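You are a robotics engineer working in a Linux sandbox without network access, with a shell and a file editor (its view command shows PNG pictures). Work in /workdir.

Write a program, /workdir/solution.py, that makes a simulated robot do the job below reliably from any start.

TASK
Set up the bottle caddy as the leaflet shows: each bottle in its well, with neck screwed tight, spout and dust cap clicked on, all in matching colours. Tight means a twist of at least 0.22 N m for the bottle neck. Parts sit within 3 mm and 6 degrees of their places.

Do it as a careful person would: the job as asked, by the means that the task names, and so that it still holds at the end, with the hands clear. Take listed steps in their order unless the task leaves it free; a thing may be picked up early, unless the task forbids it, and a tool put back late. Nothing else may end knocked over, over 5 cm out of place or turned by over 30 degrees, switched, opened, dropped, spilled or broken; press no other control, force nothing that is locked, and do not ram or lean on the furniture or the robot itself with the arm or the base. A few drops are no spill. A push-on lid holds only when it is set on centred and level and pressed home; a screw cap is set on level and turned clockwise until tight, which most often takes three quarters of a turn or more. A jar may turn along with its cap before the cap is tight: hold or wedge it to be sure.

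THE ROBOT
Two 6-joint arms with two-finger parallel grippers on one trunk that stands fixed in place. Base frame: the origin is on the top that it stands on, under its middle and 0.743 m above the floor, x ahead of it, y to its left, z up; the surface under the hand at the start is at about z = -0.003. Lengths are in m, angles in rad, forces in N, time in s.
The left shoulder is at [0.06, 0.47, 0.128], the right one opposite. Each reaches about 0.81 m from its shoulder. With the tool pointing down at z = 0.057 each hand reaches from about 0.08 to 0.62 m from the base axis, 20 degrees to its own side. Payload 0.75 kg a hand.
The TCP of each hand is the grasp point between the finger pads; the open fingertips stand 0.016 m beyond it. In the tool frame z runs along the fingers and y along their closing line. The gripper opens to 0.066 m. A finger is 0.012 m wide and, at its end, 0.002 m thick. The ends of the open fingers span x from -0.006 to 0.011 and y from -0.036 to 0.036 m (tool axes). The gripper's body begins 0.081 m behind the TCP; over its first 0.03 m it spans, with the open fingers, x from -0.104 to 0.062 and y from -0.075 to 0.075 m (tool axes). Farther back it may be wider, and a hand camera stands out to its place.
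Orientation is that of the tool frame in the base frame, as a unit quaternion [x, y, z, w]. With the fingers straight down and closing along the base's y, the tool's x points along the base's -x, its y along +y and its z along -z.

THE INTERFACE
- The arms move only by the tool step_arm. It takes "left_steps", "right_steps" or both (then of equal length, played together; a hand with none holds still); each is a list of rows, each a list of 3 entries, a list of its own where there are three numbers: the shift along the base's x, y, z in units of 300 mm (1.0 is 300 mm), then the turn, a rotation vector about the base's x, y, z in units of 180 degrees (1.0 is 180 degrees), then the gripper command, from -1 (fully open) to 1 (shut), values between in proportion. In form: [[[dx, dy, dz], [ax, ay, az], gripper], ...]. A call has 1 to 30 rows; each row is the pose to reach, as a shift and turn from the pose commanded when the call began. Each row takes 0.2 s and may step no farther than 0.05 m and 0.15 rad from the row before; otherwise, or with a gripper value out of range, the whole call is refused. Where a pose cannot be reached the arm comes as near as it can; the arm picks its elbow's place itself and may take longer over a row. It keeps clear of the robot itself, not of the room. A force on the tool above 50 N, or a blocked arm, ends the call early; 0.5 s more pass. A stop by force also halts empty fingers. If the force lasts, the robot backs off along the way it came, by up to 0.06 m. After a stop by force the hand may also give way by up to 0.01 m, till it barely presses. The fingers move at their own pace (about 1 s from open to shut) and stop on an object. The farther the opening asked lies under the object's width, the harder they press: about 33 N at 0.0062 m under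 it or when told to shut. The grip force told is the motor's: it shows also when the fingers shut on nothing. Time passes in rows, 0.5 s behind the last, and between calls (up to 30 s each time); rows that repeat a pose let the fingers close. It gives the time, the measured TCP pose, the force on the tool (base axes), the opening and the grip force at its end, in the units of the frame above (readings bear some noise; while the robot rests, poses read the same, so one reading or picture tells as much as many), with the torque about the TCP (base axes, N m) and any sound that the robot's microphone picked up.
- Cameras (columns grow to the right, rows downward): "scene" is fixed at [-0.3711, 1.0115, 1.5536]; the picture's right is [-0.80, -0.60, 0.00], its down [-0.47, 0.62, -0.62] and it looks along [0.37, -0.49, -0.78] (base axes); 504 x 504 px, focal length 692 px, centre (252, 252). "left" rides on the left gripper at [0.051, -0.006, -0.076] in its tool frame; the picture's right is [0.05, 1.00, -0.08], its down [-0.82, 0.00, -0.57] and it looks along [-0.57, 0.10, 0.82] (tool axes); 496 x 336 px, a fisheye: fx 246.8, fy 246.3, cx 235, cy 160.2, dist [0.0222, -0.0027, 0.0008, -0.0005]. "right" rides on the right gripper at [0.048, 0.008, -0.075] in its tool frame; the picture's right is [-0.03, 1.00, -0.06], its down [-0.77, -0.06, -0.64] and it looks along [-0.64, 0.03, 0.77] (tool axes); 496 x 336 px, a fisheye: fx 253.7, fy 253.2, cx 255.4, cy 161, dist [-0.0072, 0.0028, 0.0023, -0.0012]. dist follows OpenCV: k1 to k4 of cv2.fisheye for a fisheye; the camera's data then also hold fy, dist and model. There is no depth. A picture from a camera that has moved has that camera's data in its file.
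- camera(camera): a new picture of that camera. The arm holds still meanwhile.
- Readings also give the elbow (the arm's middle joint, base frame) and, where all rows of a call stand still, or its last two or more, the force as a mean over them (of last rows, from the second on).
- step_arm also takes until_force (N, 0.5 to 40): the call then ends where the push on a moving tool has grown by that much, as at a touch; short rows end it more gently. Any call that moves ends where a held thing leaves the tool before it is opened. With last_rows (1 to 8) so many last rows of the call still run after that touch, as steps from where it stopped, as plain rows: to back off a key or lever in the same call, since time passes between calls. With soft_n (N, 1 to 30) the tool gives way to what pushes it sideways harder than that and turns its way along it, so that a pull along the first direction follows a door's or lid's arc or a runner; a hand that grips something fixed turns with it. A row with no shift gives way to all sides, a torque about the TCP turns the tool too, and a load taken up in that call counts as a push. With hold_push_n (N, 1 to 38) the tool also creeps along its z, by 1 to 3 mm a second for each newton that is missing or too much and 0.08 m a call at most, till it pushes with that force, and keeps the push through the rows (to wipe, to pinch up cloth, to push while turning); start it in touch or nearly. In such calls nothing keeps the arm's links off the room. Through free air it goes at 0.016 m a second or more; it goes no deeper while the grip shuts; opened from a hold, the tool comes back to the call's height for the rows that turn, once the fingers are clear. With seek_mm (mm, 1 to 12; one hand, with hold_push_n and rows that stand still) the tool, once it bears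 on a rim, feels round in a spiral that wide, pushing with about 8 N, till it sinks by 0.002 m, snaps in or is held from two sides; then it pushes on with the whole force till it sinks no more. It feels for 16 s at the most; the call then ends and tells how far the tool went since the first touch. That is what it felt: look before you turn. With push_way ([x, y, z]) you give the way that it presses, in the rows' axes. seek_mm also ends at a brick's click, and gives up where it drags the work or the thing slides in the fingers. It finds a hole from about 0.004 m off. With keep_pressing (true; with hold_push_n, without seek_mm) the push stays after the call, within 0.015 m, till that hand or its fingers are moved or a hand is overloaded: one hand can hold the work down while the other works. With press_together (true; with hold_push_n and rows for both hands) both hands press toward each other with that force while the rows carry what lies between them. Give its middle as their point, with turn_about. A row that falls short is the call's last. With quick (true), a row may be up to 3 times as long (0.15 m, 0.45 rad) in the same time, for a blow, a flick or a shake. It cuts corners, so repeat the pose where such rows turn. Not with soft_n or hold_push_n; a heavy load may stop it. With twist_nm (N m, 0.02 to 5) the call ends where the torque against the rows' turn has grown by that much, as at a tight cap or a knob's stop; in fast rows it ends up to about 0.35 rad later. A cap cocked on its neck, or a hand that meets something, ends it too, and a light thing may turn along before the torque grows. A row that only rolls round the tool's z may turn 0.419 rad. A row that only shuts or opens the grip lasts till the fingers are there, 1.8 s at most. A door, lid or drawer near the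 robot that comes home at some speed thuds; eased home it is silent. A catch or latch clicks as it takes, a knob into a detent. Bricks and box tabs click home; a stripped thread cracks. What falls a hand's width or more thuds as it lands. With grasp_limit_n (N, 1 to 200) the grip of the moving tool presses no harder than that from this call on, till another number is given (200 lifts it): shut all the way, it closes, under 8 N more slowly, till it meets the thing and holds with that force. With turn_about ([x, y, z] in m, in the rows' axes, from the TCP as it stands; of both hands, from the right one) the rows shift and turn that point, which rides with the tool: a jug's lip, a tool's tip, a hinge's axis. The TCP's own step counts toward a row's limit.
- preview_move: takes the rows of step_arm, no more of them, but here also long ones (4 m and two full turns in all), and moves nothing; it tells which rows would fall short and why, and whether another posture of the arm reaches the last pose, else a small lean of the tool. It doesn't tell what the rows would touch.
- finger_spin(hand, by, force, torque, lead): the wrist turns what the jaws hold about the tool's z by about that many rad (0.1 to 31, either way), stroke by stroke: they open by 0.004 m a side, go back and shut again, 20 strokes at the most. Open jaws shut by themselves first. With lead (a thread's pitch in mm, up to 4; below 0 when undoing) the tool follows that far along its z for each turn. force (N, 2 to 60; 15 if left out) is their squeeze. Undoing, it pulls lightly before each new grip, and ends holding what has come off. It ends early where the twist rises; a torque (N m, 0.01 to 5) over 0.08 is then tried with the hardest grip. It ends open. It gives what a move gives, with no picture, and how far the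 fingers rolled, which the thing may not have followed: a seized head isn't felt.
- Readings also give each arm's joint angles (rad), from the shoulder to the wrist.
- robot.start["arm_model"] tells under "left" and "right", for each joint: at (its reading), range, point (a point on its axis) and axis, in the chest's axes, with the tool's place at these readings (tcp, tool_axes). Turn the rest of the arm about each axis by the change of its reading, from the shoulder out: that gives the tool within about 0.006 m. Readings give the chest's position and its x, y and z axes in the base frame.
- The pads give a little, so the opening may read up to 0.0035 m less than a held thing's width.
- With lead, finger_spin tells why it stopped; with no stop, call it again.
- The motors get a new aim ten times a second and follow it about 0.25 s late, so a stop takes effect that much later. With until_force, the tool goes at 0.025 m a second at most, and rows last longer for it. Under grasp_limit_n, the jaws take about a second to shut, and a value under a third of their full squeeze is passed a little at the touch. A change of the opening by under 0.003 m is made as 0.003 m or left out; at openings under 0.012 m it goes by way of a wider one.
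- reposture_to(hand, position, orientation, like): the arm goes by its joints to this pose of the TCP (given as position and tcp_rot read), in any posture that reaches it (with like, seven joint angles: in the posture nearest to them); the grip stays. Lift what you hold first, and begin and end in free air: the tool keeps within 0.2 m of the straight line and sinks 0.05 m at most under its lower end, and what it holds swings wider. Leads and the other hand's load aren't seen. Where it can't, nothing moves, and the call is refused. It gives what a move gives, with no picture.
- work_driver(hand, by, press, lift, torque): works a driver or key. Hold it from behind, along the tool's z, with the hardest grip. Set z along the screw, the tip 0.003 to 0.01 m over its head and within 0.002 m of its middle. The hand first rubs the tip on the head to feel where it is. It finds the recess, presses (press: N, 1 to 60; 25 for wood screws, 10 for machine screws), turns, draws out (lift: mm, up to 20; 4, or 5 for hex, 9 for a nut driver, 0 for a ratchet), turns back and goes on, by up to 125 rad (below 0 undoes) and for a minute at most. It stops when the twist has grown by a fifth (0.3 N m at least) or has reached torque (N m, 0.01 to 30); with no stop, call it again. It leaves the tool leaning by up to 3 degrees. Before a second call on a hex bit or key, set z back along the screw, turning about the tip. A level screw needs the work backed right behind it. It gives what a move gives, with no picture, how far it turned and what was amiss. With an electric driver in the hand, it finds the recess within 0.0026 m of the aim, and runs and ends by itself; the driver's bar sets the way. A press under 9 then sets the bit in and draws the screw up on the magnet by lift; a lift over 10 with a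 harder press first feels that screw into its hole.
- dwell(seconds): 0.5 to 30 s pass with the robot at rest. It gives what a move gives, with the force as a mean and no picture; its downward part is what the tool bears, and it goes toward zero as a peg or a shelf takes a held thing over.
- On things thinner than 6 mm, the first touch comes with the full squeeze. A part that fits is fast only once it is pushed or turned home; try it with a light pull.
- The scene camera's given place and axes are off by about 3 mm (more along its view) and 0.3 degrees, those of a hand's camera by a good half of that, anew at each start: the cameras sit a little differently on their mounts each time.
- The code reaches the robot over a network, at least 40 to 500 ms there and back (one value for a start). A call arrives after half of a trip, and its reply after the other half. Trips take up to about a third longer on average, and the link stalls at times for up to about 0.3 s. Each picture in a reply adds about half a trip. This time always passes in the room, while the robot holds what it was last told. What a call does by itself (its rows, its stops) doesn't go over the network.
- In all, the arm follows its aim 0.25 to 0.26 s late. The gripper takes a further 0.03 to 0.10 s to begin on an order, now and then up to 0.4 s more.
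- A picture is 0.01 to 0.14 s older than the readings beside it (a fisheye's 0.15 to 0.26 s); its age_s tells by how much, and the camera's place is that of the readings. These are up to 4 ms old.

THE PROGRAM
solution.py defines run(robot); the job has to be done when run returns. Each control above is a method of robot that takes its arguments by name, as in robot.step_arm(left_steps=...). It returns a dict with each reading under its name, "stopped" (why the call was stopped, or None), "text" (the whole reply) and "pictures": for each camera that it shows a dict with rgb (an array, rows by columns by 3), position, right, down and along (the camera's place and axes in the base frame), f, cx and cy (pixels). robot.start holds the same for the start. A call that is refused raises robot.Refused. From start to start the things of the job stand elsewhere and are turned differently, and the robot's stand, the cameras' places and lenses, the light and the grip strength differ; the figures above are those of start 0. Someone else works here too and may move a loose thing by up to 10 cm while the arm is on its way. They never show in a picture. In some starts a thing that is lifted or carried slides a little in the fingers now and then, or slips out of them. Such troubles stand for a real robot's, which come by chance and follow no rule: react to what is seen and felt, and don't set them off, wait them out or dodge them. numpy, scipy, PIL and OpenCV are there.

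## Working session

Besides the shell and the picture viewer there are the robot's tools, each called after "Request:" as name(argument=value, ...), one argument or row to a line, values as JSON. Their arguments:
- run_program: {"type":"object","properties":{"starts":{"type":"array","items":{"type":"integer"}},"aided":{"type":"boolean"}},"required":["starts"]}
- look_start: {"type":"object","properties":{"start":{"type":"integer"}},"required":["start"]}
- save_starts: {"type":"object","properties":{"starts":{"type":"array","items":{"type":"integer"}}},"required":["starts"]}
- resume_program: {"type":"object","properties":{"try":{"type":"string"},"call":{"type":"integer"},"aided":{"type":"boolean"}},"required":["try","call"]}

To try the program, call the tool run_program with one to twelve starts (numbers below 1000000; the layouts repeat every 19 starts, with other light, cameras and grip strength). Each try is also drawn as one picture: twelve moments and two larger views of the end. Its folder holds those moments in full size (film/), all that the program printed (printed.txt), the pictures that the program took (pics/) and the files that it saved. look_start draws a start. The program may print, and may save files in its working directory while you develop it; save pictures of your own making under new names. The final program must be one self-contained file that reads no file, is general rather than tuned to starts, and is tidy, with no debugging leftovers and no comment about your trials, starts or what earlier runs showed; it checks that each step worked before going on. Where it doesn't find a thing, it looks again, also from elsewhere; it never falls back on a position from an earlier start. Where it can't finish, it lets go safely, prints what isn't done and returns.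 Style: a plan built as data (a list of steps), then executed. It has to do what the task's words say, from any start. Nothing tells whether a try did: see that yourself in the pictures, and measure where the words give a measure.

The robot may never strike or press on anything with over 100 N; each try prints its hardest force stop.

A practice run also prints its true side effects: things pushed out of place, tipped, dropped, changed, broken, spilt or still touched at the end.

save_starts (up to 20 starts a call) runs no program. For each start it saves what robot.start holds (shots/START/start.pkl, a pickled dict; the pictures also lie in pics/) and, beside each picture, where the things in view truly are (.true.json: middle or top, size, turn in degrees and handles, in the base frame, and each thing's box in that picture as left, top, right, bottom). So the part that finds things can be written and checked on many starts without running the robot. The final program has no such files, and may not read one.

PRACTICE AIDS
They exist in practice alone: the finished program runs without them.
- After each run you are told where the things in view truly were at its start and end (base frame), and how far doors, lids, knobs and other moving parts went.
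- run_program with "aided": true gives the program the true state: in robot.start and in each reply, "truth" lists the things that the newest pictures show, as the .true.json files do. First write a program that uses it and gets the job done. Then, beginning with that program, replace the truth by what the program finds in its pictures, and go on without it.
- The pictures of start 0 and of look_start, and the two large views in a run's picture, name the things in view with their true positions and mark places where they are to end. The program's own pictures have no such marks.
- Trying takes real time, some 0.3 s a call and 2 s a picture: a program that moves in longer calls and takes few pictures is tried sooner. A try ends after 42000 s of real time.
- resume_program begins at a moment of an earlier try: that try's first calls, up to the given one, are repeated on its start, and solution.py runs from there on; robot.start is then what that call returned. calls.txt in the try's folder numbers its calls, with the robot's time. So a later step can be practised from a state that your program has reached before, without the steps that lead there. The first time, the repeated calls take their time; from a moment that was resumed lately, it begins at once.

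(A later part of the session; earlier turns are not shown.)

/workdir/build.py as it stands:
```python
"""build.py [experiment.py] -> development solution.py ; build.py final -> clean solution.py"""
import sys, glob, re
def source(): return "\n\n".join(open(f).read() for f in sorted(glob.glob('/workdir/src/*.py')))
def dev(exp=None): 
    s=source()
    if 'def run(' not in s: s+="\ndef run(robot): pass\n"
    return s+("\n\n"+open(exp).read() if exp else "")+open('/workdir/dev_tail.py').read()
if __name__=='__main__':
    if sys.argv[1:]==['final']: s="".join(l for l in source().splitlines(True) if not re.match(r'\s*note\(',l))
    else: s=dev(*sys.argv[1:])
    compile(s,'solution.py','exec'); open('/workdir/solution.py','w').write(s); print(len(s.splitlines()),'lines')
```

```bash
cd /workdir && cat exp/det.py && diff -ru /tmp/src_038 src | head -500
```

```text
from dv import *
S.ECHO=False
for run in sys.argv[1:]:
    n=int(run.split('start')[-1])
    arms,V,P=surveyed(run); S.calibrate=lambda *a:P; t=time.time(); S.NOTES.clear(); R=Room(arms,V); pickle.dump((arms,V,R),open(f'/tmp/r{n}.pkl','wb')); T=truths(V)
    open(f'/tmp/det{n}.txt','w').write('\n'.join(S.NOTES))
    sc={' '.join(x.split()[2:4]):x.split()[4][1:4] for x in S.NOTES if 'found' in x}; bad=[]
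    if T:
        E={p:min((p.centre-t['centre'] for t in T if t['name'].endswith(p.kind)),key=length) for p in R.loose()}; m=np.median(list(E.values()),0)
        bad=[f"{p} {sc[str(p)]} {((e-m)/MM).round()}" for p,e in E.items() if length(e-m)>11*MM and not(p.kind=='cap' and len(T)==16 and length(e)>.03)]
    print(n,round(time.time()-t),'s',round(R.caddy.size,3),'leaf',[x.split()[2:] for x in S.NOTES if 'leaflet' in x][0],' '.join(sc.values()),[x.split()[3][1:4] for x in S.NOTES if 'rack' in x][3::4],[str(p) for p in R.lost],bad,flush=True)
diff -ru /tmp/src_038/00_head.py src/00_head.py
--- /tmp/src_038/00_head.py	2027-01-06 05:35:52.913009197 +0000
+++ src/00_head.py	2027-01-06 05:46:10.636349348 +0000
@@ -12,6 +12,7 @@
 import cv2
 import numpy as np
 from numpy.linalg import inv as inverse
+from scipy.ndimage import gaussian_filter, maximum_filter
 from scipy.optimize import linear_sum_assignment
 from scipy.sparse import coo_matrix
 from scipy.sparse.csgraph import connected_components, dijkstra
diff -ru /tmp/src_038/15_shapes.py src/15_shapes.py
--- /tmp/src_038/15_shapes.py	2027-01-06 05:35:52.913161717 +0000
+++ src/15_shapes.py	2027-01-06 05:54:57.850793890 +0000
@@ -104,11 +104,11 @@
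 }
 
 # In mm: how high each part's foot ends over the caddy's floor, how deep it then sits in or on what takes it, how
-# much higher it rests till it is fastened, and how far off centre it may be let go. Then how often one grip can set
-# it on without its working loose.
-Seat = namedtuple("Seat", "height depth loose play tries")
-SEATS = {"bottle": Seat(0, 24.3, 0, 6, 10), "neck": Seat(95, 11.4, 5, 3, 4), "spout": Seat(129.2, 12, 1.4, 6, 4),
-         "cap": Seat(153, 29.8, 1.4, 8.5, 1), "jigger": Seat(0, 11, 0, 6, 10)}
+# much higher it rests till it is fastened, and how far above that and off centre it may be let go. Then how often one
+# grip can set it on without its working loose.
+Seat = namedtuple("Seat", "height depth loose short play tries")
+SEATS = {"bottle": Seat(0, 24.3, 0, 9, 6, 10), "neck": Seat(95, 11.4, 5, 4.5, 3, 4), "spout": Seat(129.2, 12, 1.4, 5, 6, 5),
+         "cap": Seat(153, 29.8, 1.4, 9, 8.5, 1), "jigger": Seat(0, 11, 0, 9, 6, 10)}
 
 
 def stacked(*kinds):
diff -ru /tmp/src_038/45_sight.py src/45_sight.py
--- /tmp/src_038/45_sight.py	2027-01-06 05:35:52.912930797 +0000
+++ src/45_sight.py	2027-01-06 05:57:00.542331336 +0000
@@ -97,6 +97,16 @@
     return moved(x), (coloured * strength / (1 + (misses(x)[:, 0] / 1.1) ** 4)).sum() / (coloured.sum() + 8)
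 
 
+def pursue(thing, *arguments):
+    """Fits again and again, as long as the match gets better."""
+    found = fit(thing, *arguments)
+    for _ in range(5):
+        before, found = found, fit(found[0], *arguments)
+        if found[1] < before[1] + 0.02:
+            return best_of([before, found])
+    return found
+
+
 def best_of(matches):
     return max(matches, key=lambda match: match[1])
 
diff -ru /tmp/src_038/55_parts.py src/55_parts.py
--- /tmp/src_038/55_parts.py	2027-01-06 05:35:52.913210877 +0000
+++ src/55_parts.py	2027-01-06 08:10:59.644476235 +0000
@@ -10,6 +10,9 @@
 STANDING, LYING, IN_CADDY = [5, 5, 3, 0.12, 0.12, 6, 0], [6, 6, 3, 2, 2, 15, 0], [4, 4, 2, 0.1, 0.1, 2, 0]
 IN_HAND, SLID, SWUNG = [1.5, 0.4, 1.5, 0.6, 4, 0.6, 0], [3, 0.4, 3, 0.6, 2, 0.6, 0], [6, 0.4, 6, 0.6, 12, 0.6, 0]
 RELEASED, SET_ON = [2, 9, 2, 4, 2, 2, 0], [4, 4, 5, 2, 2, 3, 0]
+TOPPLED, ASKEW, FIXED = [15, 15, 8, 4, 4, 40, 0], [12, 12, 12, 20, 20, 20, 0], [0] * 7
+ANY_WAY_UP = np.array([turn(Z, yaw * DEG) @ turn(Y, tilt * DEG) for tilt in range(0, 181, 36)
+                       for yaw in range(0, 360, 45 if tilt % 180 else 360)])
 
 
 def nearest(views, point, others, count):
@@ -70,13 +73,32 @@
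     return found
 
 
+def glimpses(part, views, others, supports):
+    """Points at any height beside the supports where most pictures show the part's colour, and no known thing explains it."""
+    step, corners = 4 * MM + part.reach / 7, np.vstack([thing.world(thing.shape.points) for thing in supports])
+    low, high = corners.min(0) - part.reach * (X + Y), corners.max(0) + part.reach
+    lattice = np.stack(np.meshgrid(*map(np.arange, low, high, [step] * 3)), -1)
+    beside = np.abs(clearance(lattice[..., None, :], np.zeros(1), supports, 0.1) - 0.5 * part.reach) < 0.5 * part.reach
+    alike = [t for t in others if t.shape.coloured.any() and abs(TINTS[t.colour][0] - TINTS[part.colour][0]) < 20]
+    spots, votes, chances, share = lattice[beside], 0, 1, np.zeros(beside.shape)
+    for view in views:
+        seen = view.sees(spots, others) & (length(spots - view.eye) < 0.5)
+        for thing in alike:
+            seen[seen] = np.isinf(thing.entry(view.eye, unit(spots[seen] - view.eye), MM)[thing.shape.coloured]).all(0)
+        votes, chances = votes + seen * likeness(view.colours(view.project(spots)), part.colour), chances + seen
+    share[beside] = (votes / chances) ** 3
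+    share = gaussian_filter(share, 1.0)
+    peaks = (share == maximum_filter(share, 5)) & (share > 0)
+    return lattice[peaks][np.argsort(-share[peaks])]
+
+
 def colour_share(part, views, others):
-    """How much of the part's coloured surface shows its colour."""
+    """From 0 to 1, how far the part's coloured surface shows its colour; some of it may be pale with glare."""
     shares = [0.0]
     for edges in (outline(part, view, others) for view in views):
         inside = (edges.pixels - 3 * edges.normals)[edges.coloured]
         shares += list(likeness(edges.view.colours(inside), part.colour) > 0.25) if len(inside) else []
-    return np.mean(shares)
+    return np.interp(np.mean(shares), [0.1, 0.75], [0, 1])
 
 
 def open_end(cap, views, others):
@@ -124,6 +146,8 @@
         return best_of((thing, share * (thing.shape.distance(thing.local(pivot[None, :3, 3]))[0] < 4 * MM)) for thing, share in fine)
 
     found, score = fit(held, [view], others, IN_HAND, (4, 2, 1, 0.6), axes)
+    if score < min(match, fit(held, [view], others, FIXED, (0.6,))[1] + 0.1):  # too little to overrule a clearer picture
+        found = held
     if score < max(0.85 * match, SURE):
         slid = search(shift(np.outer([0.08, 0.16, 0.24, 0.32, 0.4], -Z * part.reach)) @ part.pose, SLID)
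         note("    slid?", score, slid[1], match)
diff -ru /tmp/src_038/57_room.py src/57_room.py
--- /tmp/src_038/57_room.py	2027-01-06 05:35:52.912982057 +0000
+++ src/57_room.py	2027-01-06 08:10:59.648060748 +0000
@@ -12,9 +12,9 @@
 ARM_BASE = block(160, 110, 0, 6, x=-48) + block(60, 55, 0, 80, x=-110) + lathe((0, 106), (24, 106), (24, 86), (100, 86), (175, 72))
 ARM_GUARD = [[section(-10, 78, 26, 19), section(73, 87, 26, 19)]]  # the robot keeps its hands out of this round a base
 
-# Ever wider searches for a part: the score it needs, at how many places, and in how many ways of resting.
-Search = namedtuple("Search", "least count rests")
-SEARCHES = [Search(SURE, 3, 1), Search(0.45, 14, 1), Search(FOUND / 2, 6, None)]
+# Ever wider searches for a part: the score it needs, at how many places, in how many ways of resting, and at how many askew.
+Search = namedtuple("Search", "least count rests askew")
+SEARCHES = [Search(SURE, 3, 1, 0), Search(0.45, 14, 1, 0), Search(FOUND / 2, 6, None, 3)]
 PLATE = 15 * MM  # about how much higher a part lies on a rack or the caddy
 
 
@@ -95,7 +95,7 @@
         self.find_furniture(picture, arms)
         self.parts = {key: Thing(*key, shift(0.3 * X), self.caddy.size) for key in PARTS}
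         self.lost, self.fitted = list(self.parts.values()), []  # fitted are the parts on their seats
-        self.racks, self.setbacks = [], Counter()
+        self.racks, self.wells, self.setbacks = [], {}, Counter()
         self.blanks = {key: [] for key in PARTS}  # where each part was looked for in vain
         self.find_lost(views, SEARCHES[:1])
         self.find_level()
@@ -129,34 +129,45 @@
         self.fixtures += [fixture("base", ARM_BASE, shift(arm.shoulder * [1, 1, 0])) for arm in arms]
         self.guards = [fixture("guard", ARM_GUARD, shift(arm.shoulder * [1, 1, 0])) for arm in arms]
 
-    def find_part(self, part, views, search):
-        """The best match for the part, and its score."""
-        found, best, others = None, 0.0, self.others(part)
+    def restings(self, part, views, others, search):
+        """Spots where the part may rest on a level top, each with poses to try there and with how sure these are."""
         for tilt, lift in itertools.product(RESTS[part.kind][:search.rests], (PLATE, 0)):
-            base = resting(part, tilt, 0, self.on_table(0.3 * X) + Z * lift)
-            lying = 0 < tilt < 180
-            yaws = np.arange(0, 360, 45) if lying else np.arange(0, 90, 30 if part.kind == "bottle" else 90)
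+            base, lying = resting(part, tilt, 0, self.on_table(0.3 * X) + Z * lift), 0 < tilt < 180
+            yaws = turn(Z, (np.arange(0, 360, 45) if lying else np.arange(0, 90, 30 if part.kind == "bottle" else 90)) * DEG)
             for move in sightings(base, views, others, search.count):
                 middle = move + base.world(coloured_middle(part))
-                if best > SURE or lift and not self.over_plate(middle):
-                    continue
-                close, spread = nearest(views, middle, others, 7), [15, 15, 8, 4, 4, 40, 0] if lying else FLAT
-                places = shift(self.on_table(middle) + Z * lift) @ turn(Z, yaws * DEG) @ shift(move - middle * [1, 1, 0] - Z * base.bottom)
-                rough = [fit(part.at(place @ base.pose), close[:4], others, spread, (3 + part.reach / MM / 6, 5, 3)) for place in places]
-                guess, score = best_of(fit(guess, close, others, spread, (5, 4, 3, 1)) for guess in leading(rough, 3))
-                score *= colour_share(guess, close, others) * self.credit(guess, others)
-                note("      ", part, lift, guess.centre, len(close), score)
-                found, best = best_of([(found, best), (guess, score)])
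+                places = shift(self.on_table(middle) + Z * lift) @ yaws @ shift(move - middle * [1, 1, 0] - Z * base.bottom)
+                if not lift or self.over_plate(middle):
+                    yield middle, places @ base.pose, TOPPLED if lying else FLAT
+
+    def leanings(self, part, views, others, search):
+        """The same for a part that leans on the caddy or a rack, or is caught on the bottles."""
+        for middle in glimpses(part, views, others, [self.caddy, *self.racks, *self.fitted])[:search.askew] if search.askew else []:
+            yield middle, shift(middle) @ ANY_WAY_UP @ shift(-coloured_middle(part) * part.size), ASKEW
+
+    def find_part(self, part, views, search):
+        """The best match for the part, and its score."""
+        found, best, others, wide = None, 0.0, self.others(part), (3 + part.reach / MM / 6, 5, 3)
+        for middle, places, spread in itertools.chain(*(ways(part, views, others, search) for ways in (self.restings, self.leanings))):
+            close = nearest(views, middle, others, 7)
+            rough = [fit(part.at(place), close[:4], others, spread, wide) for place in places]
+            rough = [pursue(guess, close[:4], others, spread, wide) for guess in leading(rough, 3 + len(places) // 12)]
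+            guess, score = best_of(fit(guess, close, others, spread, (5, 4, 3, 1)) for guess in leading(rough, 3))
+            blanks = sum(length(guess.centre - blank) < 0.04 for blank in self.blanks[part.kind, part.colour])
+            score *= colour_share(guess, close, others) * self.credit(guess, others) * 0.75 ** blanks
+            note("      ", part, len(places), middle, guess.centre, guess.axis, len(close), score)
+            found, best = best_of([(found, best), (guess, score)])
+            if best > SURE:
+                break
         if found and wrong_way_round(found, nearest(views, found.centre, others, 7), others):
             found = flipped(found)
         return found, best
 
     def credit(self, part, others):
-        """0 where the part cannot be; under 1 where it would stick in things, or where a close look has found nothing before."""
+        """0 where the part cannot be; under 1 where it would stick in things, other than on its seat."""
         on_top = self.table.shape.distance(self.table.local(self.on_table(part.centre))[None])[0] < 0.015
         gaps = clearance(np.vstack([part.centre, part.world(part.shape.points)])[:, None], np.zeros(1), [self.table, *others])
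-        blanks = sum(length(part.centre - blank) < 0.04 for blank in self.blanks[part.kind, part.colour])
-        return on_top * (gaps[0] > 0) * np.clip(1.8 + gaps.min() / (8 * MM), 0, 1) * 0.75 ** blanks
+        return 1.0 if self.near_seat(part) else on_top * (gaps[0] > 0) * np.clip(1.8 + np.sort(gaps)[2] / (8 * MM), 0, 1)
 
     def find_lost(self, views, searches):
         for search in searches:
@@ -171,7 +182,7 @@
         """A part as the views show it near this guess, and the score of that."""
         close = nearest(views, guess.centre, hiders(guess, others), 5)
         found, score = fit(guess, close, others, [8, 8, 8, 6, 6, 15, 0], (10, 5, 2, 1))
-        return found, score * colour_share(found, close, others)
+        return found, score * colour_share(found, close, others) * self.credit(found, others)
 
     def relocate(self, part, views):
         """Finds the part where it was, on its seat or anywhere on the table, or else counts it as lost."""
@@ -192,6 +203,12 @@
         for thing in [*self.fitted, self.caddy]:
             thing.pose = place @ inverse(self.caddy.pose) @ thing.pose
 
+    def bottle_match(self, caddy, views):
+        """How well the bottles in the wells bear out this place of the caddy."""
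+        move = caddy.pose @ inverse(self.caddy.pose)
+        return sum(fit(part.at(move @ part.pose), views, self.others(part), IN_CADDY, (4, 2, 1))[1]
+                   for part in self.fitted if part.kind == "bottle")
+
     def follow_caddy(self, views):
         """Keeps track of the caddy, which creeps as it is worked on and may have been pushed."""
         others, spread = self.others(self.caddy), [4, 4, 0, 0, 0, 2, 0]
@@ -200,8 +217,9 @@
             pushes = np.array(list(itertools.product([-0.012, 0, 0.012], [-0.024, -0.012, 0, 0.012, 0.024], [0], [0], [0], [-0.09, 0, 0.09])))
             rough = [fit(self.caddy.at(place), views, others, spread, (9, 5)) for place in nudged(self.caddy.pose, pushes)]
             pushed = best_of(fit(guess, views, others, spread, (5, 3, 2, 1)) for guess in leading(rough, 4))
-            note("    pushed?", score, pushed[1])
-            found, score = pushed if pushed[1] > max(score + 0.12, PLAIN) else (found, score)
+            note("    pushed?", score, pushed[1], self.bottle_match(found, views), self.bottle_match(pushed[0], views))
+            if pushed[1] > max(score + 0.12, PLAIN) and self.bottle_match(pushed[0], views) >= self.bottle_match(found, views):
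+                found, score = pushed
         note("    caddy", round(score, 2), ((found.centre - self.caddy.centre) / MM).round(1), gap(found.pose, turn(Z, -np.pi / 2))[1][2] / DEG)
         if score > FOUND:
             self.move_caddy(found.pose)
@@ -221,7 +239,7 @@
     def missing(self, view):
         """The loose parts that this view should show plainly, and doesn't."""
         near = [part for part in self.loose() if part is not view.load and length(part.centre - view.eye) < 0.25 + 4 * part.reach]
-        return [part for part in near if view.sees(part.spheres()[:, :3], self.others(part)).all()
+        return [part for part in near if view.sees(part.spheres()[:, :3], self.others(part)).all() and not self.near_seat(part)
                 and colour_share(part, [view], self.others(part)) < 0.4 and self.confirm(part, [view], self.others(part))[1] < 0.12]
 
     def find_level(self):
@@ -254,6 +272,9 @@
         note(match.round())
         return {COLOURS[c]: WELLS[k] for k, c in zip(*linear_sum_assignment(-match))}
 
+    def over_caddy(self, point):
+        return clearance(self.on_table(point[None]), np.zeros(1), [self.caddy]) < 0.02
+
     def over_plate(self, point):
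         return any(thing.lies_under(point) for thing in [self.caddy, *self.racks])
 
@@ -265,6 +286,9 @@
         place = [self.wells.get(part.colour, RING), BEHIND_LABEL, WELL_FLOOR + SEATS[part.kind].height]
         return self.caddy.pose @ shift(np.multiply(place, MM * self.caddy.size))
 
+    def near_seat(self, part):
+        return length(gap(part.pose, self.seat(part))[0]) < 0.025 and part.axis[2] > 0.8
+
     def base(self, part):
         """What the part goes onto, as one thing, and all else that may hide it."""
         if part.kind not in BASES:
diff -ru /tmp/src_038/60_hands.py src/60_hands.py
--- /tmp/src_038/60_hands.py	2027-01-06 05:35:52.912999277 +0000
+++ src/60_hands.py	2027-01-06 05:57:00.543706017 +0000
@@ -60,7 +60,7 @@
 
     def look(self, arm):
         view = View(arm, self.link("camera", camera=arm.side)["pictures"][arm.side])
-        if arm.load:
+        if arm.holds_on:
             arm.load.pose = view.tool @ arm.hold
         return view
 
@@ -102,9 +102,8 @@
 
     def locate(self, part):
         """Looks for the part round where it was last known to be. Returns the views."""
-        over_caddy = self.room.caddy.lies_under(part.centre)
-        point = np.append(part.centre[:2], min(part.centre[2], self.room.seat(part)[2, 3] if over_caddy else 0.03))
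-        views = self.look_round(point, self.room.others(part))
+        height = self.room.seat(part)[2, 3] if self.room.caddy.lies_under(part.centre) else 0.03
+        views = self.look_round(np.append(part.centre[:2], min(part.centre[2], height)), self.room.others(part))
         self.room.relocate(part, views)
         return views
 
@@ -112,7 +111,7 @@
         """Takes the arm to above a pose, and makes sure from there that nothing has been moved."""
         self.travel(arm, tool)
         view = self.look(arm)
-        if clearance(self.room.on_table(tool[None, :3, 3]), np.zeros(1), [self.room.caddy]) < 0.02:
+        if self.room.over_caddy(tool[:3, 3]):
             self.room.follow_caddy([view])
         for part in self.room.missing(view):
             before = part.centre
diff -ru /tmp/src_038/70_handling.py src/70_handling.py
--- /tmp/src_038/70_handling.py	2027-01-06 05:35:52.913149787 +0000
+++ src/70_handling.py	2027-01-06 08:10:59.651485910 +0000
@@ -67,6 +67,9 @@
         move, spin = gap(inverse(arm.pose) @ part.pose @ choice.tool, np.eye(4))
         arm.hold = shift(move * [1, 0, 1]) @ turn(Y, spin[1]) @ hold  # the pads centre the part and turn it their way
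         arm.load, arm.match, arm.span = part, SURE, arm.width
+        if part.kind in BASES and self.room.near_seat(part) and self.has_caught(arm, *self.room.base(part)):
+            self.let_go(arm, choice.opening, part)
+            raise Setback(f"the {part} does not come off its bottle")
         arm.line(shift(Z * 0.05) @ arm.tool(arm.meant))
         self.check_hold(arm)
 
@@ -129,7 +132,7 @@
         raise Setback(f"no hand got the {part} in a fitting grip")
 
     def has_caught(self, arm, base, others):
-        """Lifts a neck a little. If the bottle comes along, the thread has caught, and both are lowered again."""
+        """Lifts the part a little. If the bottle comes along, as when the thread has caught, both are lowered again."""
         tool = arm.pose
         arm.line(shift(Z * 0.009) @ tool, 0.2, free=False)
         view = self.look(arm)
@@ -148,20 +151,21 @@
         offset, depth, loose = inverse(base.pose) @ place, SEATS[part.kind].depth * MM * part.size, SEATS[part.kind].loose * MM
         for height, reaches in ((0.016, (9, 5, 2, 1)), (0.008, (4, 2, 1)), (0.004, (3, 1.5, 1))):
             view = self.check_hold(arm, base, least=(height < 0.005) * self.room.demand(part, 0.25))
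-            base.pose = self.refit(base, [view], others, IN_CADDY, reaches)
+            least = self.room.demand(part, FOUND if height > 0.01 and part.kind in BASES else FOUND / 2)
+            base.pose = self.refit(base, [view], others, IN_CADDY, reaches, least)
             check_lean(choice)
             seat = shift(aside) @ base.pose @ offset
             arm.settle(shift(Z * (depth + height)) @ seat @ inverse(arm.hold), arm.hold[:3, 3])
         hold = arm.hold
         self.link.clicked.discard(part)
         for height in np.linspace(depth, loose - 3 * MM, 2 + int(depth / 0.014))[1:]:
-            arm.lower(shift(Z * height) @ seat @ inverse(hold), depth - height - 1.5 * MM)
+            arm.lower(shift(Z * height) @ seat @ inverse(hold), depth - height - 2.5 * MM)
             if self.link.snapped:
                 break
             self.check_hold(arm, base)
             miss, rest = gap(part.pose, seat)[0], max(height, loose)
             note("    in", height / MM, (miss / MM).round(1), np.arccos(part.axis[2].clip(-1, 1)) / DEG, truly(self, part))
-            sunk = height - 5 * MM < miss[2] < rest + min(0.62 * (depth - rest), 9 * MM)
+            sunk = height - 5 * MM < miss[2] < rest + min(0.62 * (depth - rest), SEATS[part.kind].short * MM)
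             if not sunk or length(miss[:2]) > SEATS[part.kind].play * MM:
                 if part.kind == "neck" and self.has_caught(arm, base, others):
                     break
diff -ru /tmp/src_038/80_job.py src/80_job.py
--- /tmp/src_038/80_job.py	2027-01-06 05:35:52.913173247 +0000
+++ src/80_job.py	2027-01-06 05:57:00.544166007 +0000
@@ -39,7 +39,8 @@
         self.room.count_fitted(part, False)
         self.room.follow_caddy(views)
         (base, others), seat = self.room.base(part), self.room.seat(part)
-        guesses, around = [part, part.at(shift(Z * loose) @ seat)], [base, *(thing for thing in others if thing is not part)]
+        guesses = [part, *(part.at(shift(Z * height) @ seat) for height in (loose, SEATS[part.kind].depth * MM))]
+        around = [base, *(thing for thing in others if thing is not part)]
         found, score = best_of(fit(guess, views, around, SET_ON, (9, 5, 2, 1)) for guess in guesses)
         guesses = [base, base.at(shift((found.centre - base.centre) * [1, 1, 0]) @ base.pose)]
         below, match = best_of(fit(guess, views, [found, *around[1:]], IN_CADDY, (6, 3, 1)) for guess in guesses[:1 + (part.kind in BASES)])
@@ -116,6 +117,9 @@
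         for arm in self.arms:
             if arm.load in self.link.clicked:
                 arm.load = None
+            if arm.has_slipped:  # the fingers may still be closing
+                with suppress(Setback):
+                    arm.grip(0.0)
             for _ in range(3):
                 if arm.holds_on:
                     with suppress(Setback):
@@ -125,9 +129,10 @@
                     self.let_go(arm, min(FULL_OPENING, arm.width + 0.014))
 
     def recover(self, part, thorough):
-        """After a setback: frees the hands, and sees where the part is and whether it is on its seat."""
+        """After a setback: frees the hands, and sees where the caddy and the part are and whether that is on its seat."""
         self.busy.shunned = self.busy.shunned[-3:] + [self.busy.pose]
         self.room.setbacks[part] += 1
+        at_caddy = self.room.over_caddy(self.busy.pose[:3, 3])
         self.free_hands()
         if self.link.snapped:
             part.pose = self.room.seat(part)
@@ -137,8 +142,10 @@
         self.room.count_fitted(part, False)
         if thorough:
             self.survey()
+        elif at_caddy:
+            self.room.follow_caddy(self.look_round(self.room.seat(part)[:3, 3], []))
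         views = self.locate(part)
-        if part not in self.room.lost and length(gap(part.pose, self.room.seat(part))[0]) < 0.025:
+        if part not in self.room.lost and self.room.near_seat(part):
             self.check_seat(part, views, SEATS[part.kind].loose * MM)
 
     def withdraw(self):
```

```bash
cd /workdir && python3 build.py && (timeout 500 ./py exp/det.py 038_start123 038_start120 038_start125 > /tmp/d1.txt 2>&1 &  timeout 500 ./py exp/det.py 036_start114 036_start110 038_start118 > /tmp/d2.txt 2>&1; wait); cat /tmp/d1.txt /tmp/d2.txt
```

```text
2158 lines
123 58 s 1.03 leaf ['19', '14', '427.8'] .65 .84 .84 .84 .79 .61 .67 .67 .77 .84 .52 .83 .74 .90 .80 .90 .83 ['.55', '.37'] [] []
120 46 s 0.958 leaf ['27', '15', '442.7'] .82 .81 .84 .77 .86 .81 .83 .87 .74 .89 .87 .87 .70 .91 .82 .88 .86 ['.52', '.70'] [] []
125 40 s 0.973 leaf ['15', '13', '409.3'] .83 .81 .84 .83 .88 .78 .80 .85 .75 .87 .72 .85 .79 .95 .95 .93 .81 ['.36', '.35'] [] []
114 44 s 1.015 leaf ['16', '18', '432.7'] .85 .89 .83 .83 .79 .82 .82 .83 .78 .86 .88 .89 .90 .95 .86 .97 .85 ['.61', '.47'] [] []
110 45 s 0.925 leaf ['16', '14', '417.6'] .78 .76 .82 .76 .92 .76 .78 .81 .74 .81 .74 .78 .72 .92 .89 .94 .72 ['.26', '.50'] [] []
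118 39 s 1.083 leaf ['18', '14', '399.5'] .79 .73 .80 .78 .82 .76 .79 .79 .75 .88 .79 .83 .70 .93 .82 .94 .78 ['.43', '.44'] [] []
```

Request:
run_program(
  starts=[127,128,129,130,131,132,133,134,135,136],
)

```text
start 127: the program ran to its end; ended at 2734 s after 1744 calls; force stops 0; side effects: none; picture: runs/043_start127/film.png
truly, at the start (base frame, m): lime bottle middle [0.22, -0.441, 0.046], turned -79.0 degrees; orange bottle middle [0.395, 0.278, 0.046], turned -11.0 degrees; hibiscus bottle middle [0.461, 0.18, 0.046], turned 145.0 degrees; agave bottle middle [0.487, 0.344, 0.046], turned -171.0 degrees; copper jigger middle [0.148, 0.172, 0.035], turned 115.0 degrees; bottle neck middle [0.589, -0.333, 0.014], turned 61.0 degrees; pour spout middle [0.444, -0.156, 0.003], turned -13.0 degrees; dust cap middle [0.442, 0.452, -0.002], turned 63.0 degrees; bottle neck middle [0.381, -0.467, 0.014], turned -126.0 degrees; pour spout middle [0.291, -0.341, 0.003], turned -107.0 degrees; dust cap middle [0.22, 0.264, -0.002], turned -136.0 degrees; bottle neck middle [0.127, -0.216, 0.014], turned 77.0 degrees; pour spout middle [0.515, -0.289, 0.003], turned -17.0 degrees; dust cap middle [0.339, 0.407, -0.002], turned 70.0 degrees; bottle neck middle [0.228, -0.223, 0.014], turned -26.0 degrees; pour spout middle [0.251, -0.052, 0.003], turned 100.0 degrees
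truly, at the end (base frame, m): lime bottle middle [0.338, 0.137, 0.064], turned 178.0 degrees; orange bottle middle [0.336, 0.056, 0.064], turned -92.0 degrees; hibiscus bottle middle [0.333, -0.025, 0.064], turned 178.0 degrees; agave bottle middle [0.33, -0.106, 0.064], turned 88.0 degrees; copper jigger middle [0.328, -0.181, 0.054], turned 113.0 degrees; bottle neck middle [0.338, 0.137, 0.132], turned -24.0 degrees; pour spout middle [0.338, 0.137, 0.172], turned -132.0 degrees; dust cap middle [0.338, 0.137, 0.186], turned 19.0 degrees; bottle neck middle [0.336, 0.056, 0.132], turned -59.0 degrees; pour spout middle [0.336, 0.056, 0.172], turned -150.0 degrees; dust cap middle [0.336, 0.056, 0.186], turned 80.0 degrees; bottle neck middle [0.333, -0.025, 0.132], turned -4.0 degrees; pour spout middle [0.333, -0.025, 0.172], turned -147.0 degrees; dust cap middle [0.333, -0.025, 0.186], turned -159.0 degrees; bottle neck middle [0.33, -0.106, 0.132], turned -125.0 degrees; pour spout middle [0.33, -0.106, 0.172], turned -39.0 degrees
clear yellow spout: the yellow spout is not where it should be
insert yellow bottle: the walnut caddy is not where it should be
insert orange neck: the orange bottle is not where it should be
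insert red neck: the red neck is not seen on its seat
The caddy is set up.

start 128: the program ran to its end; ended at 2433 s after 1541 calls; force stops 0; side effects: none; picture: runs/043_start128/film.png
truly, at the start (base frame, m): lime bottle middle [0.406, 0.259, 0.047], turned -76.0 degrees; orange bottle middle [0.595, 0.306, 0.047], turned -116.0 degrees; hibiscus bottle middle [0.566, -0.252, 0.047], turned 92.0 degrees; agave bottle middle [0.351, 0.497, 0.047], turned -47.0 degrees; copper jigger middle [0.456, 0.024, 0.037], turned 165.0 degrees; bottle neck middle [0.444, -0.088, 0.016], turned -2.0 degrees; pour spout middle [0.423, -0.171, 0.005], turned -35.0 degrees; dust cap middle [0.165, 0.155, 0.0], turned 93.0 degrees; bottle neck middle [0.145, 0.09, 0.016], turned 47.0 degrees; pour spout middle [0.142, -0.229, 0.005], turned -158.0 degrees; dust cap middle [0.509, 0.354, 0.0], turned 95.0 degrees; bottle neck middle [0.307, -0.327, 0.016], turned 149.0 degrees; pour spout middle [0.514, -0.404, 0.005], turned -105.0 degrees; dust cap middle [0.505, 0.298, 0.0], turned 96.0 degrees; bottle neck middle [0.193, -0.316, 0.016], turned -135.0 degrees; pour spout middle [0.328, -0.501, 0.005], turned 25.0 degrees
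truly, at the end (base frame, m): lime bottle middle [0.343, 0.153, 0.066], turned -95.0 degrees; orange bottle middle [0.335, 0.073, 0.066], turned 85.0 degrees; hibiscus bottle middle [0.328, -0.006, 0.066], turned -95.0 degrees; agave bottle middle [0.32, -0.086, 0.066], turned 85.0 degrees; copper jigger middle [0.313, -0.16, 0.055], turned 143.0 degrees; bottle neck middle [0.343, 0.153, 0.132], turned 170.0 degrees; pour spout middle [0.343, 0.153, 0.171], turned 153.0 degrees; dust cap middle [0.343, 0.153, 0.186], turned 32.0 degrees; bottle neck middle [0.335, 0.073, 0.132], turned 48.0 degrees; pour spout middle [0.335, 0.073, 0.172], turned -164.0 degrees; dust cap middle [0.335, 0.073, 0.186], turned -136.0 degrees; bottle neck middle [0.328, -0.006, 0.132], turned -29.0 degrees; pour spout middle [0.328, -0.006, 0.171], turned -149.0 degrees; dust cap middle [0.328, -0.006, 0.186], turned -150.0 degrees; bottle neck middle [0.32, -0.086, 0.132], turned -116.0 degrees; pour spout middle [0.32, -0.086, 0.172], turned -177.0 degrees
insert red cap: the red cap is not where it should be
The caddy is set up.

start 129: the program ran to its end; ended at 2484 s after 1588 calls; force stops 0; side effects: none; picture: runs/043_start129/film.png
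truly, at the start (base frame, m): lime bottle middle [0.331, 0.542, 0.045], turned -96.0 degrees; orange bottle middle [0.345, 0.371, 0.045], turned -165.0 degrees; hibiscus bottle middle [0.419, 0.3, 0.045], turned 169.0 degrees; agave bottle middle [0.114, 0.002, 0.045], turned 162.0 degrees; copper jigger middle [0.606, 0.339, 0.035], turned 9.0 degrees; bottle neck middle [0.274, -0.501, 0.017], turned -65.0 degrees; pour spout middle [0.499, -0.327, 0.006], turned 146.0 degrees; dust cap middle [0.185, 0.16, 0.002], turned 121.0 degrees; bottle neck middle [0.374, -0.15, 0.017], turned -45.0 degrees; pour spout middle [0.221, -0.03, 0.006], turned -25.0 degrees; dust cap middle [0.155, 0.331, 0.002], turned 150.0 degrees; bottle neck middle [0.555, -0.246, 0.017], turned -64.0 degrees; pour spout middle [0.47, -0.434, 0.006], turned 106.0 degrees; dust cap middle [0.371, 0.474, 0.003], turned 49.0 degrees; bottle neck middle [0.034, -0.116, 0.017], turned -64.0 degrees; pour spout middle [0.131, -0.293, 0.006], turned -154.0 degrees
truly, at the end (base frame, m): lime bottle middle [0.309, 0.144, 0.061], turned 177.0 degrees; orange bottle middle [0.305, 0.073, 0.061], turned 87.0 degrees; hibiscus bottle middle [0.301, 0.001, 0.061], turned 87.0 degrees; agave bottle middle [0.296, -0.072, 0.061], turned -93.0 degrees; copper jigger middle [0.293, -0.139, 0.052], turned -9.0 degrees; bottle neck middle [0.309, 0.144, 0.121], turned 14.0 degrees; dust cap middle [0.309, 0.144, 0.17], turned 169.0 degrees; bottle neck middle [0.305, 0.073, 0.121], turned 110.0 degrees; dust cap middle [0.305, 0.073, 0.17], turned 169.0 degrees; bottle neck middle [0.301, 0.001, 0.121], turned 122.0 degrees; dust cap middle [0.301, 0.001, 0.17], turned 158.0 degrees; bottle neck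 middle [0.296, -0.072, 0.121], turned -165.0 degrees; dust cap middle [0.296, -0.072, 0.17], turned 139.0 degrees; parts holder middle [0.366, -0.347, 0.006], turned -120.0 degrees; parts holder middle [0.233, 0.364, 0.019], turned -96.0 degrees; saucer middle [0.406, 0.673, 0.185], turned 29.0 degrees
clear yellow cap: the yellow cap lies the other way round
insert red spout: the red spout is not where it should be
The caddy is set up.

start 130: the program ran to its end; ended at 2100 s after 1343 calls; force stops 0; side effects: none; picture: runs/043_start130/film.png
truly, at the start (base frame, m): lime bottle middle [0.42, -0.143, 0.05], turned -20.0 degrees; orange bottle middle [0.458, 0.398, 0.05], turned -90.0 degrees; hibiscus bottle middle [0.573, 0.284, 0.05], turned 6.0 degrees; agave bottle middle [0.417, -0.015, 0.05], turned -131.0 degrees; copper jigger middle [0.145, 0.076, 0.04], turned -125.0 degrees; bottle neck middle [0.184, -0.034, 0.02], turned -67.0 degrees; pour spout middle [0.212, -0.218, 0.008], turned -111.0 degrees; dust cap middle [0.194, 0.232, 0.004], turned 97.0 degrees; bottle neck middle [0.614, -0.366, 0.02], turned 85.0 degrees; pour spout middle [0.156, -0.231, 0.009], turned 12.0 degrees; dust cap middle [0.235, 0.45, 0.004], turned 114.0 degrees; bottle neck middle [0.517, -0.382, 0.02], turned -121.0 degrees; pour spout middle [0.348, -0.265, 0.009], turned -33.0 degrees; dust cap middle [0.363, 0.406, 0.019], turned 162.0 degrees; bottle neck middle [0.256, -0.3, 0.02], turned 154.0 degrees; pour spout middle [0.227, -0.39, 0.008], turned -49.0 degrees
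truly, at the end (base frame, m): lime bottle middle [0.323, 0.131, 0.068], turned -6.0 degrees; orange bottle middle [0.315, 0.053, 0.068], turned 175.0 degrees; hibiscus bottle middle [0.308, -0.025, 0.068], turned -96.0 degrees; agave bottle middle [0.3, -0.103, 0.068], turned -96.0 degrees; copper jigger middle [0.294, -0.176, 0.058], turned -88.0 degrees; bottle neck middle [0.323, 0.131, 0.133], turned 156.0 degrees; pour spout middle [0.323, 0.131, 0.171], turned -158.0 degrees; dust cap middle [0.323, 0.131, 0.186], turned -163.0 degrees; bottle neck middle [0.315, 0.053, 0.133], turned 39.0 degrees; pour spout middle [0.315, 0.053, 0.171], turned -161.0 degrees; dust cap middle [0.315, 0.053, 0.185], turned -149.0 degrees; bottle neck middle [0.308, -0.025, 0.133], turned 163.0 degrees; pour spout middle [0.308, -0.025, 0.171], turned -177.0 degrees; dust cap middle [0.308, -0.025, 0.185], turned -165.0 degrees; bottle neck middle [0.3, -0.103, 0.133], turned -27.0 degrees; pour spout middle [0.3, -0.103, 0.171], turned -43.0 degrees
The caddy is set up.

start 131: the program ran to its end; ended at 2166 s after 1453 calls; force stops 0; side effects: none; picture: runs/043_start131/film.png
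truly, at the start (base frame, m): lime bottle middle [0.13, -0.036, 0.05], turned 77.0 degrees; orange bottle middle [0.431, 0.488, 0.05], turned -35.0 degrees; hibiscus bottle middle [0.383, 0.124, 0.05], turned 166.0 degrees; agave bottle middle [0.394, 0.234, 0.05], turned 57.0 degrees; copper jigger middle [0.342, 0.507, 0.039], turned -170.0 degrees; bottle neck middle [0.16, -0.301, 0.019], turned 41.0 degrees; pour spout middle [0.247, -0.187, 0.008], turned -72.0 degrees; dust cap middle [0.181, 0.096, 0.003], turned -129.0 degrees; bottle neck middle [0.386, -0.466, 0.019], turned -176.0 degrees; pour spout middle [0.496, -0.292, 0.022], turned -63.0 degrees; dust cap middle [0.136, 0.31, 0.003], turned 143.0 degrees; bottle neck middle [0.312, -0.313, 0.019], turned 1.0 degrees; pour spout middle [0.441, -0.373, 0.008], turned 105.0 degrees; dust cap middle [0.29, 0.308, 0.004], turned 67.0 degrees; bottle neck middle [0.563, -0.193, 0.019], turned -59.0 degrees; pour spout middle [0.43, -0.002, 0.008], turned -155.0 degrees
truly, at the end (base frame, m): lime bottle middle [0.278, 0.2, 0.068], turned 6.0 degrees; orange bottle middle [0.287, 0.122, 0.068], turned -84.0 degrees; hibiscus bottle middle [0.296, 0.042, 0.068], turned 96.0 degrees; agave bottle middle [0.305, -0.036, 0.068], turned 6.0 degrees; copper jigger middle [0.313, -0.11, 0.058], turned -13.0 degrees; bottle neck middle [0.278, 0.2, 0.134], turned 27.0 degrees; pour spout middle [0.278, 0.2, 0.173], turned -142.0 degrees; dust cap middle [0.278, 0.2, 0.188], turned -135.0 degrees; bottle neck middle [0.287, 0.122, 0.134], turned -71.0 degrees; pour spout middle [0.287, 0.122, 0.173], turned -150.0 degrees; dust cap middle [0.287, 0.122, 0.188], turned 149.0 degrees; bottle neck middle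 [0.296, 0.042, 0.134], turned -73.0 degrees; pour spout middle [0.296, 0.042, 0.173], turned -159.0 degrees; dust cap middle [0.296, 0.042, 0.188], turned 176.0 degrees; bottle neck middle [0.305, -0.036, 0.134], turned -134.0 degrees; pour spout middle [0.305, -0.036, 0.173], turned -28.0 degrees
The caddy is set up.

start 132: the program ran to its end; ended at 2116 s after 1402 calls; force stops 0; side effects: none; picture: runs/043_start132/film.png
truly, at the start (base frame, m): lime bottle middle [0.178, 0.255, 0.054], turned -160.0 degrees; orange bottle middle [0.43, 0.182, 0.054], turned 57.0 degrees; hibiscus bottle middle [0.571, 0.357, 0.054], turned -151.0 degrees; agave bottle middle [0.422, 0.03, 0.054], turned 160.0 degrees; copper jigger middle [0.459, 0.253, 0.043], turned -15.0 degrees; bottle neck middle [0.255, -0.429, 0.023], turned -59.0 degrees; pour spout middle [0.42, -0.19, 0.012], turned 113.0 degrees; dust cap middle [0.337, 0.351, 0.008], turned 101.0 degrees; bottle neck middle [-0.001, -0.209, 0.023], turned -161.0 degrees; pour spout middle [0.317, -0.312, 0.012], turned -15.0 degrees; dust cap middle [0.431, 0.364, 0.008], turned -178.0 degrees; bottle neck middle [0.136, -0.201, 0.023], turned 37.0 degrees; pour spout middle [0.264, -0.279, 0.012], turned -103.0 degrees; dust cap middle [0.19, 0.179, 0.008], turned 95.0 degrees; bottle neck middle [0.508, -0.469, 0.023], turned -38.0 degrees; pour spout middle [0.533, -0.339, 0.012], turned -35.0 degrees
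truly, at the end (base frame, m): lime bottle middle [0.335, 0.115, 0.072], turned -96.0 degrees; orange bottle middle [0.327, 0.036, 0.072], turned -96.0 degrees; hibiscus bottle middle [0.32, -0.042, 0.072], turned 174.0 degrees; agave bottle middle [0.311, -0.121, 0.072], turned 84.0 degrees; copper jigger middle [0.305, -0.195, 0.062], turned 130.0 degrees; bottle neck middle [0.335, 0.115, 0.138], turned -39.0 degrees; pour spout middle [0.335, 0.115, 0.176], turned -172.0 degrees; dust cap middle [0.335, 0.115, 0.191], turned 167.0 degrees; bottle neck middle [0.327, 0.036, 0.138], turned 9.0 degrees; pour spout middle [0.327, 0.036, 0.176], turned -165.0 degrees; dust cap middle [0.327, 0.036, 0.191], turned 166.0 degrees; bottle neck middle [0.32, -0.042, 0.138], turned -123.0 degrees; pour spout middle [0.32, -0.042, 0.176], turned -19.0 degrees; dust cap middle [0.32, -0.042, 0.191], turned 136.0 degrees; bottle neck middle [0.311, -0.121, 0.138], turned 166.0 degrees; pour spout middle [0.311, -0.121, 0.176], turned -28.0 degrees
The caddy is set up.

start 133: the program ran to its end; ended at 2150 s after 1364 calls; force stops 0; side effects: none; picture: runs/043_start133/film.png
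truly, at the start (base frame, m): lime bottle middle [0.436, 0.065, 0.051], turned 85.0 degrees; orange bottle middle [0.33, 0.37, 0.051], turned -161.0 degrees; hibiscus bottle middle [0.445, 0.364, 0.051], turned -136.0 degrees; agave bottle middle [0.391, 0.244, 0.051], turned -57.0 degrees; copper jigger middle [0.186, -0.244, 0.04], turned 82.0 degrees; bottle neck middle [0.235, -0.508, 0.02], turned 48.0 degrees; pour spout middle [0.509, -0.292, 0.009], turned -11.0 degrees; dust cap middle [0.348, 0.467, 0.004], turned 94.0 degrees; bottle neck middle [0.222, -0.303, 0.02], turned -142.0 degrees; pour spout middle [0.395, -0.142, 0.009], turned 1.0 degrees; dust cap middle [0.161, 0.054, 0.005], turned 159.0 degrees; bottle neck middle [0.423, -0.019, 0.02], turned 168.0 degrees; pour spout middle [0.301, -0.305, 0.009], turned -14.0 degrees; dust cap middle [0.509, 0.472, 0.004], turned 119.0 degrees; bottle neck middle [0.172, -0.09, 0.02], turned -154.0 degrees; pour spout middle [0.439, -0.491, 0.009], turned -19.0 degrees
truly, at the end (base frame, m): lime bottle middle [0.321, 0.151, 0.069], turned -1.0 degrees; orange bottle middle [0.319, 0.072, 0.069], turned 179.0 degrees; hibiscus bottle middle [0.318, -0.007, 0.069], turned 89.0 degrees; agave bottle middle [0.316, -0.086, 0.069], turned -2.0 degrees; copper jigger middle [0.314, -0.16, 0.058], turned -2.0 degrees; bottle neck middle [0.321, 0.151, 0.135], turned -2.0 degrees; pour spout middle [0.321, 0.151, 0.173], turned -152.0 degrees; dust cap middle [0.321, 0.151, 0.188], turned -69.0 degrees; bottle neck middle [0.319, 0.072, 0.135], turned -117.0 degrees; pour spout middle [0.319, 0.072, 0.173], turned -70.0 degrees; dust cap middle [0.319, 0.072, 0.188], turned -166.0 degrees; bottle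 neck middle [0.318, -0.007, 0.135], turned -137.0 degrees; pour spout middle [0.318, -0.007, 0.173], turned -118.0 degrees; dust cap middle [0.318, -0.007, 0.188], turned -158.0 degrees; bottle neck middle [0.316, -0.086, 0.135], turned -11.0 degrees; pour spout middle [0.316, -0.086, 0.173], turned -162.0 degrees
insert red neck: the red neck is not where it should be
insert green cap: the green cap is not where it should be
insert yellow cap: the left arm did not get there: stopped in row 7 (left hand): the held thing left the tool; the commanded pose is now the measured one
The caddy is set up.

start 134: the program ran to its end; ended at 2057 s after 1462 calls; force stops 0; side effects: none; picture: runs/043_start134/film.png
truly, at the start (base frame, m): lime bottle middle [0.463, 0.365, 0.047], turned -28.0 degrees; orange bottle middle [0.24, 0.205, 0.047], turned -71.0 degrees; hibiscus bottle middle [0.46, 0.147, 0.047], turned -166.0 degrees; agave bottle middle [0.409, 0.063, 0.047], turned 81.0 degrees; copper jigger middle [0.177, 0.031, 0.037], turned -11.0 degrees; bottle neck middle [0.54, -0.392, 0.019], turned 142.0 degrees; pour spout middle [0.337, -0.531, 0.008], turned 174.0 degrees; dust cap middle [0.184, 0.293, 0.004], turned 9.0 degrees; bottle neck middle [0.186, -0.434, 0.019], turned 110.0 degrees; pour spout middle [0.431, -0.183, 0.008], turned 9.0 degrees; dust cap middle [0.534, 0.453, 0.004], turned 165.0 degrees; bottle neck middle [0.137, -0.089, 0.019], turned 19.0 degrees; pour spout middle [0.292, -0.483, 0.008], turned 24.0 degrees; dust cap middle [0.596, 0.358, 0.004], turned 75.0 degrees; bottle neck middle [0.187, -0.202, 0.019], turned -73.0 degrees; pour spout middle [0.379, -0.338, 0.021], turned 162.0 degrees
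truly, at the end (base frame, m): lime bottle middle [0.317, 0.117, 0.064], turned -6.0 degrees; orange bottle middle [0.311, 0.045, 0.064], turned -96.0 degrees; hibiscus bottle middle [0.304, -0.028, 0.064], turned 174.0 degrees; agave bottle middle [0.297, -0.1, 0.064], turned -6.0 degrees; copper jigger middle [0.29, -0.168, 0.054], turned 30.0 degrees; bottle neck middle [0.317, 0.117, 0.124], turned 0.0 degrees; pour spout middle [0.317, 0.117, 0.16], turned -148.0 degrees; dust cap middle [0.317, 0.117, 0.173], turned 167.0 degrees; bottle neck middle [0.311, 0.045, 0.124], turned -151.0 degrees; pour spout middle [0.311, 0.045, 0.16], turned 179.0 degrees; dust cap middle [0.311, 0.045, 0.173], turned 167.0 degrees; bottle neck middle [0.304, -0.028, 0.124], turned -96.0 degrees; pour spout middle [0.304, -0.028, 0.16], turned -174.0 degrees; dust cap middle [0.304, -0.028, 0.173], turned 152.0 degrees; bottle neck middle [0.297, -0.1, 0.124], turned -171.0 degrees; pour spout middle [0.297, -0.1, 0.16], turned -109.0 degrees
insert yellow spout: the right hand has met something
The caddy is set up.

start 135: the program ran to its end; ended at 2300 s after 1578 calls; force stops 0; side effects: none; picture: runs/043_start135/film.png
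truly, at the start (base frame, m): lime bottle middle [0.346, 0.528, 0.047], turned 127.0 degrees; orange bottle middle [0.168, 0.19, 0.047], turned 132.0 degrees; hibiscus bottle middle [0.612, 0.303, 0.047], turned 74.0 degrees; agave bottle middle [0.396, -0.061, 0.047], turned 58.0 degrees; copper jigger middle [0.439, 0.324, 0.037], turned -149.0 degrees; bottle neck middle [0.317, -0.44, 0.016], turned 60.0 degrees; pour spout middle [0.399, -0.178, 0.005], turned -127.0 degrees; dust cap middle [0.248, 0.481, 0.0], turned -131.0 degrees; bottle neck middle [0.09, 0.025, 0.016], turned -98.0 degrees; pour spout middle [0.175, -0.18, 0.005], turned 133.0 degrees; dust cap middle [0.215, 0.254, 0.014], turned 102.0 degrees; bottle neck middle [0.459, -0.484, 0.016], turned 177.0 degrees; pour spout middle [0.486, -0.301, 0.005], turned -29.0 degrees; dust cap middle [0.319, 0.287, 0.0], turned 18.0 degrees; bottle neck middle [0.221, -0.296, 0.016], turned 32.0 degrees; pour spout middle [0.512, -0.382, 0.005], turned -75.0 degrees
truly, at the end (base frame, m): lime bottle middle [0.311, 0.163, 0.066], turned 87.0 degrees; orange bottle middle [0.307, 0.082, 0.066], turned 87.0 degrees; hibiscus bottle middle [0.303, 0.002, 0.066], turned -93.0 degrees; agave bottle middle [0.3, -0.078, 0.066], turned 178.0 degrees; copper jigger middle [0.295, -0.152, 0.055], turned -3.0 degrees; bottle neck middle [0.311, 0.163, 0.132], turned 80.0 degrees; pour spout middle [0.311, 0.163, 0.172], turned -147.0 degrees; dust cap middle [0.311, 0.163, 0.186], turned 64.0 degrees; bottle neck middle [0.307, 0.082, 0.132], turned 38.0 degrees; pour spout middle [0.307, 0.082, 0.172], turned -140.0 degrees; dust cap middle [0.307, 0.082, 0.186], turned -143.0 degrees; bottle neck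 middle [0.303, 0.002, 0.132], turned 44.0 degrees; pour spout middle [0.303, 0.002, 0.172], turned -43.0 degrees; dust cap middle [0.303, 0.002, 0.186], turned 151.0 degrees; bottle neck middle [0.3, -0.078, 0.132], turned 48.0 degrees; pour spout middle [0.3, -0.078, 0.172], turned -39.0 degrees
insert red cap: the left arm did not get there: stopped in row 7 (left hand): the held thing left the tool; the commanded pose is now the measured one
The caddy is set up.

start 136: the program ran to its end; ended at 2353 s after 1670 calls; force stops 0; side effects: none; picture: runs/043_start136/film.png
truly, at the start (base frame, m): lime bottle middle [0.419, -0.154, 0.046], turned -87.0 degrees; orange bottle middle [0.369, 0.056, 0.046], turned 171.0 degrees; hibiscus bottle middle [0.558, 0.252, 0.046], turned 107.0 degrees; agave bottle middle [0.404, 0.168, 0.046], turned 0.0 degrees; copper jigger middle [0.33, 0.275, 0.036], turned -166.0 degrees; bottle neck middle [0.462, -0.314, 0.015], turned 109.0 degrees; pour spout middle [0.222, -0.521, 0.004], turned -54.0 degrees; dust cap middle [0.084, 0.153, 0.013], turned 72.0 degrees; bottle neck middle [0.247, -0.432, 0.015], turned -91.0 degrees; pour spout middle [0.257, -0.345, 0.004], turned -69.0 degrees; dust cap middle [0.254, 0.329, -0.001], turned 107.0 degrees; bottle neck middle [0.175, -0.307, 0.015], turned 60.0 degrees; pour spout middle [0.334, -0.474, 0.018], turned 148.0 degrees; dust cap middle [0.209, 0.354, -0.001], turned 170.0 degrees; bottle neck middle [0.022, -0.26, 0.015], turned 126.0 degrees; pour spout middle [0.404, -0.065, 0.004], turned -131.0 degrees
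truly, at the end (base frame, m): lime bottle middle [0.288, 0.115, 0.065], turned -95.0 degrees; orange bottle middle [0.28, 0.035, 0.065], turned 85.0 degrees; hibiscus bottle middle [0.274, -0.045, 0.065], turned 85.0 degrees; agave bottle middle [0.267, -0.125, 0.065], turned -5.0 degrees; copper jigger middle [0.261, -0.2, 0.054], turned -128.0 degrees; bottle neck middle [0.288, 0.115, 0.132], turned -76.0 degrees; bottle neck middle [0.28, 0.035, 0.132], turned 40.0 degrees; dust cap middle [0.28, 0.035, 0.186], turned -178.0 degrees; bottle neck middle [0.274, -0.045, 0.132], turned 54.0 degrees; pour spout middle [0.274, -0.045, 0.172], turned -130.0 degrees; dust cap middle [0.274, -0.045, 0.186], turned -59.0 degrees; bottle neck middle [0.267, -0.125, 0.132], turned 166.0 degrees; pour spout middle [0.267, -0.125, 0.172], turned -15.0 degrees; dust cap middle [0.267, -0.125, 0.186], turned 164.0 degrees; saucer middle [0.423, 0.622, 0.181], turned 85.0 degrees; parts holder middle [0.346, -0.421, 0.004], turned -105.0 degrees
insert yellow bottle: the walnut caddy is not where it should be
insert orange spout: the orange spout is not where it should be
The caddy is set up.
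```

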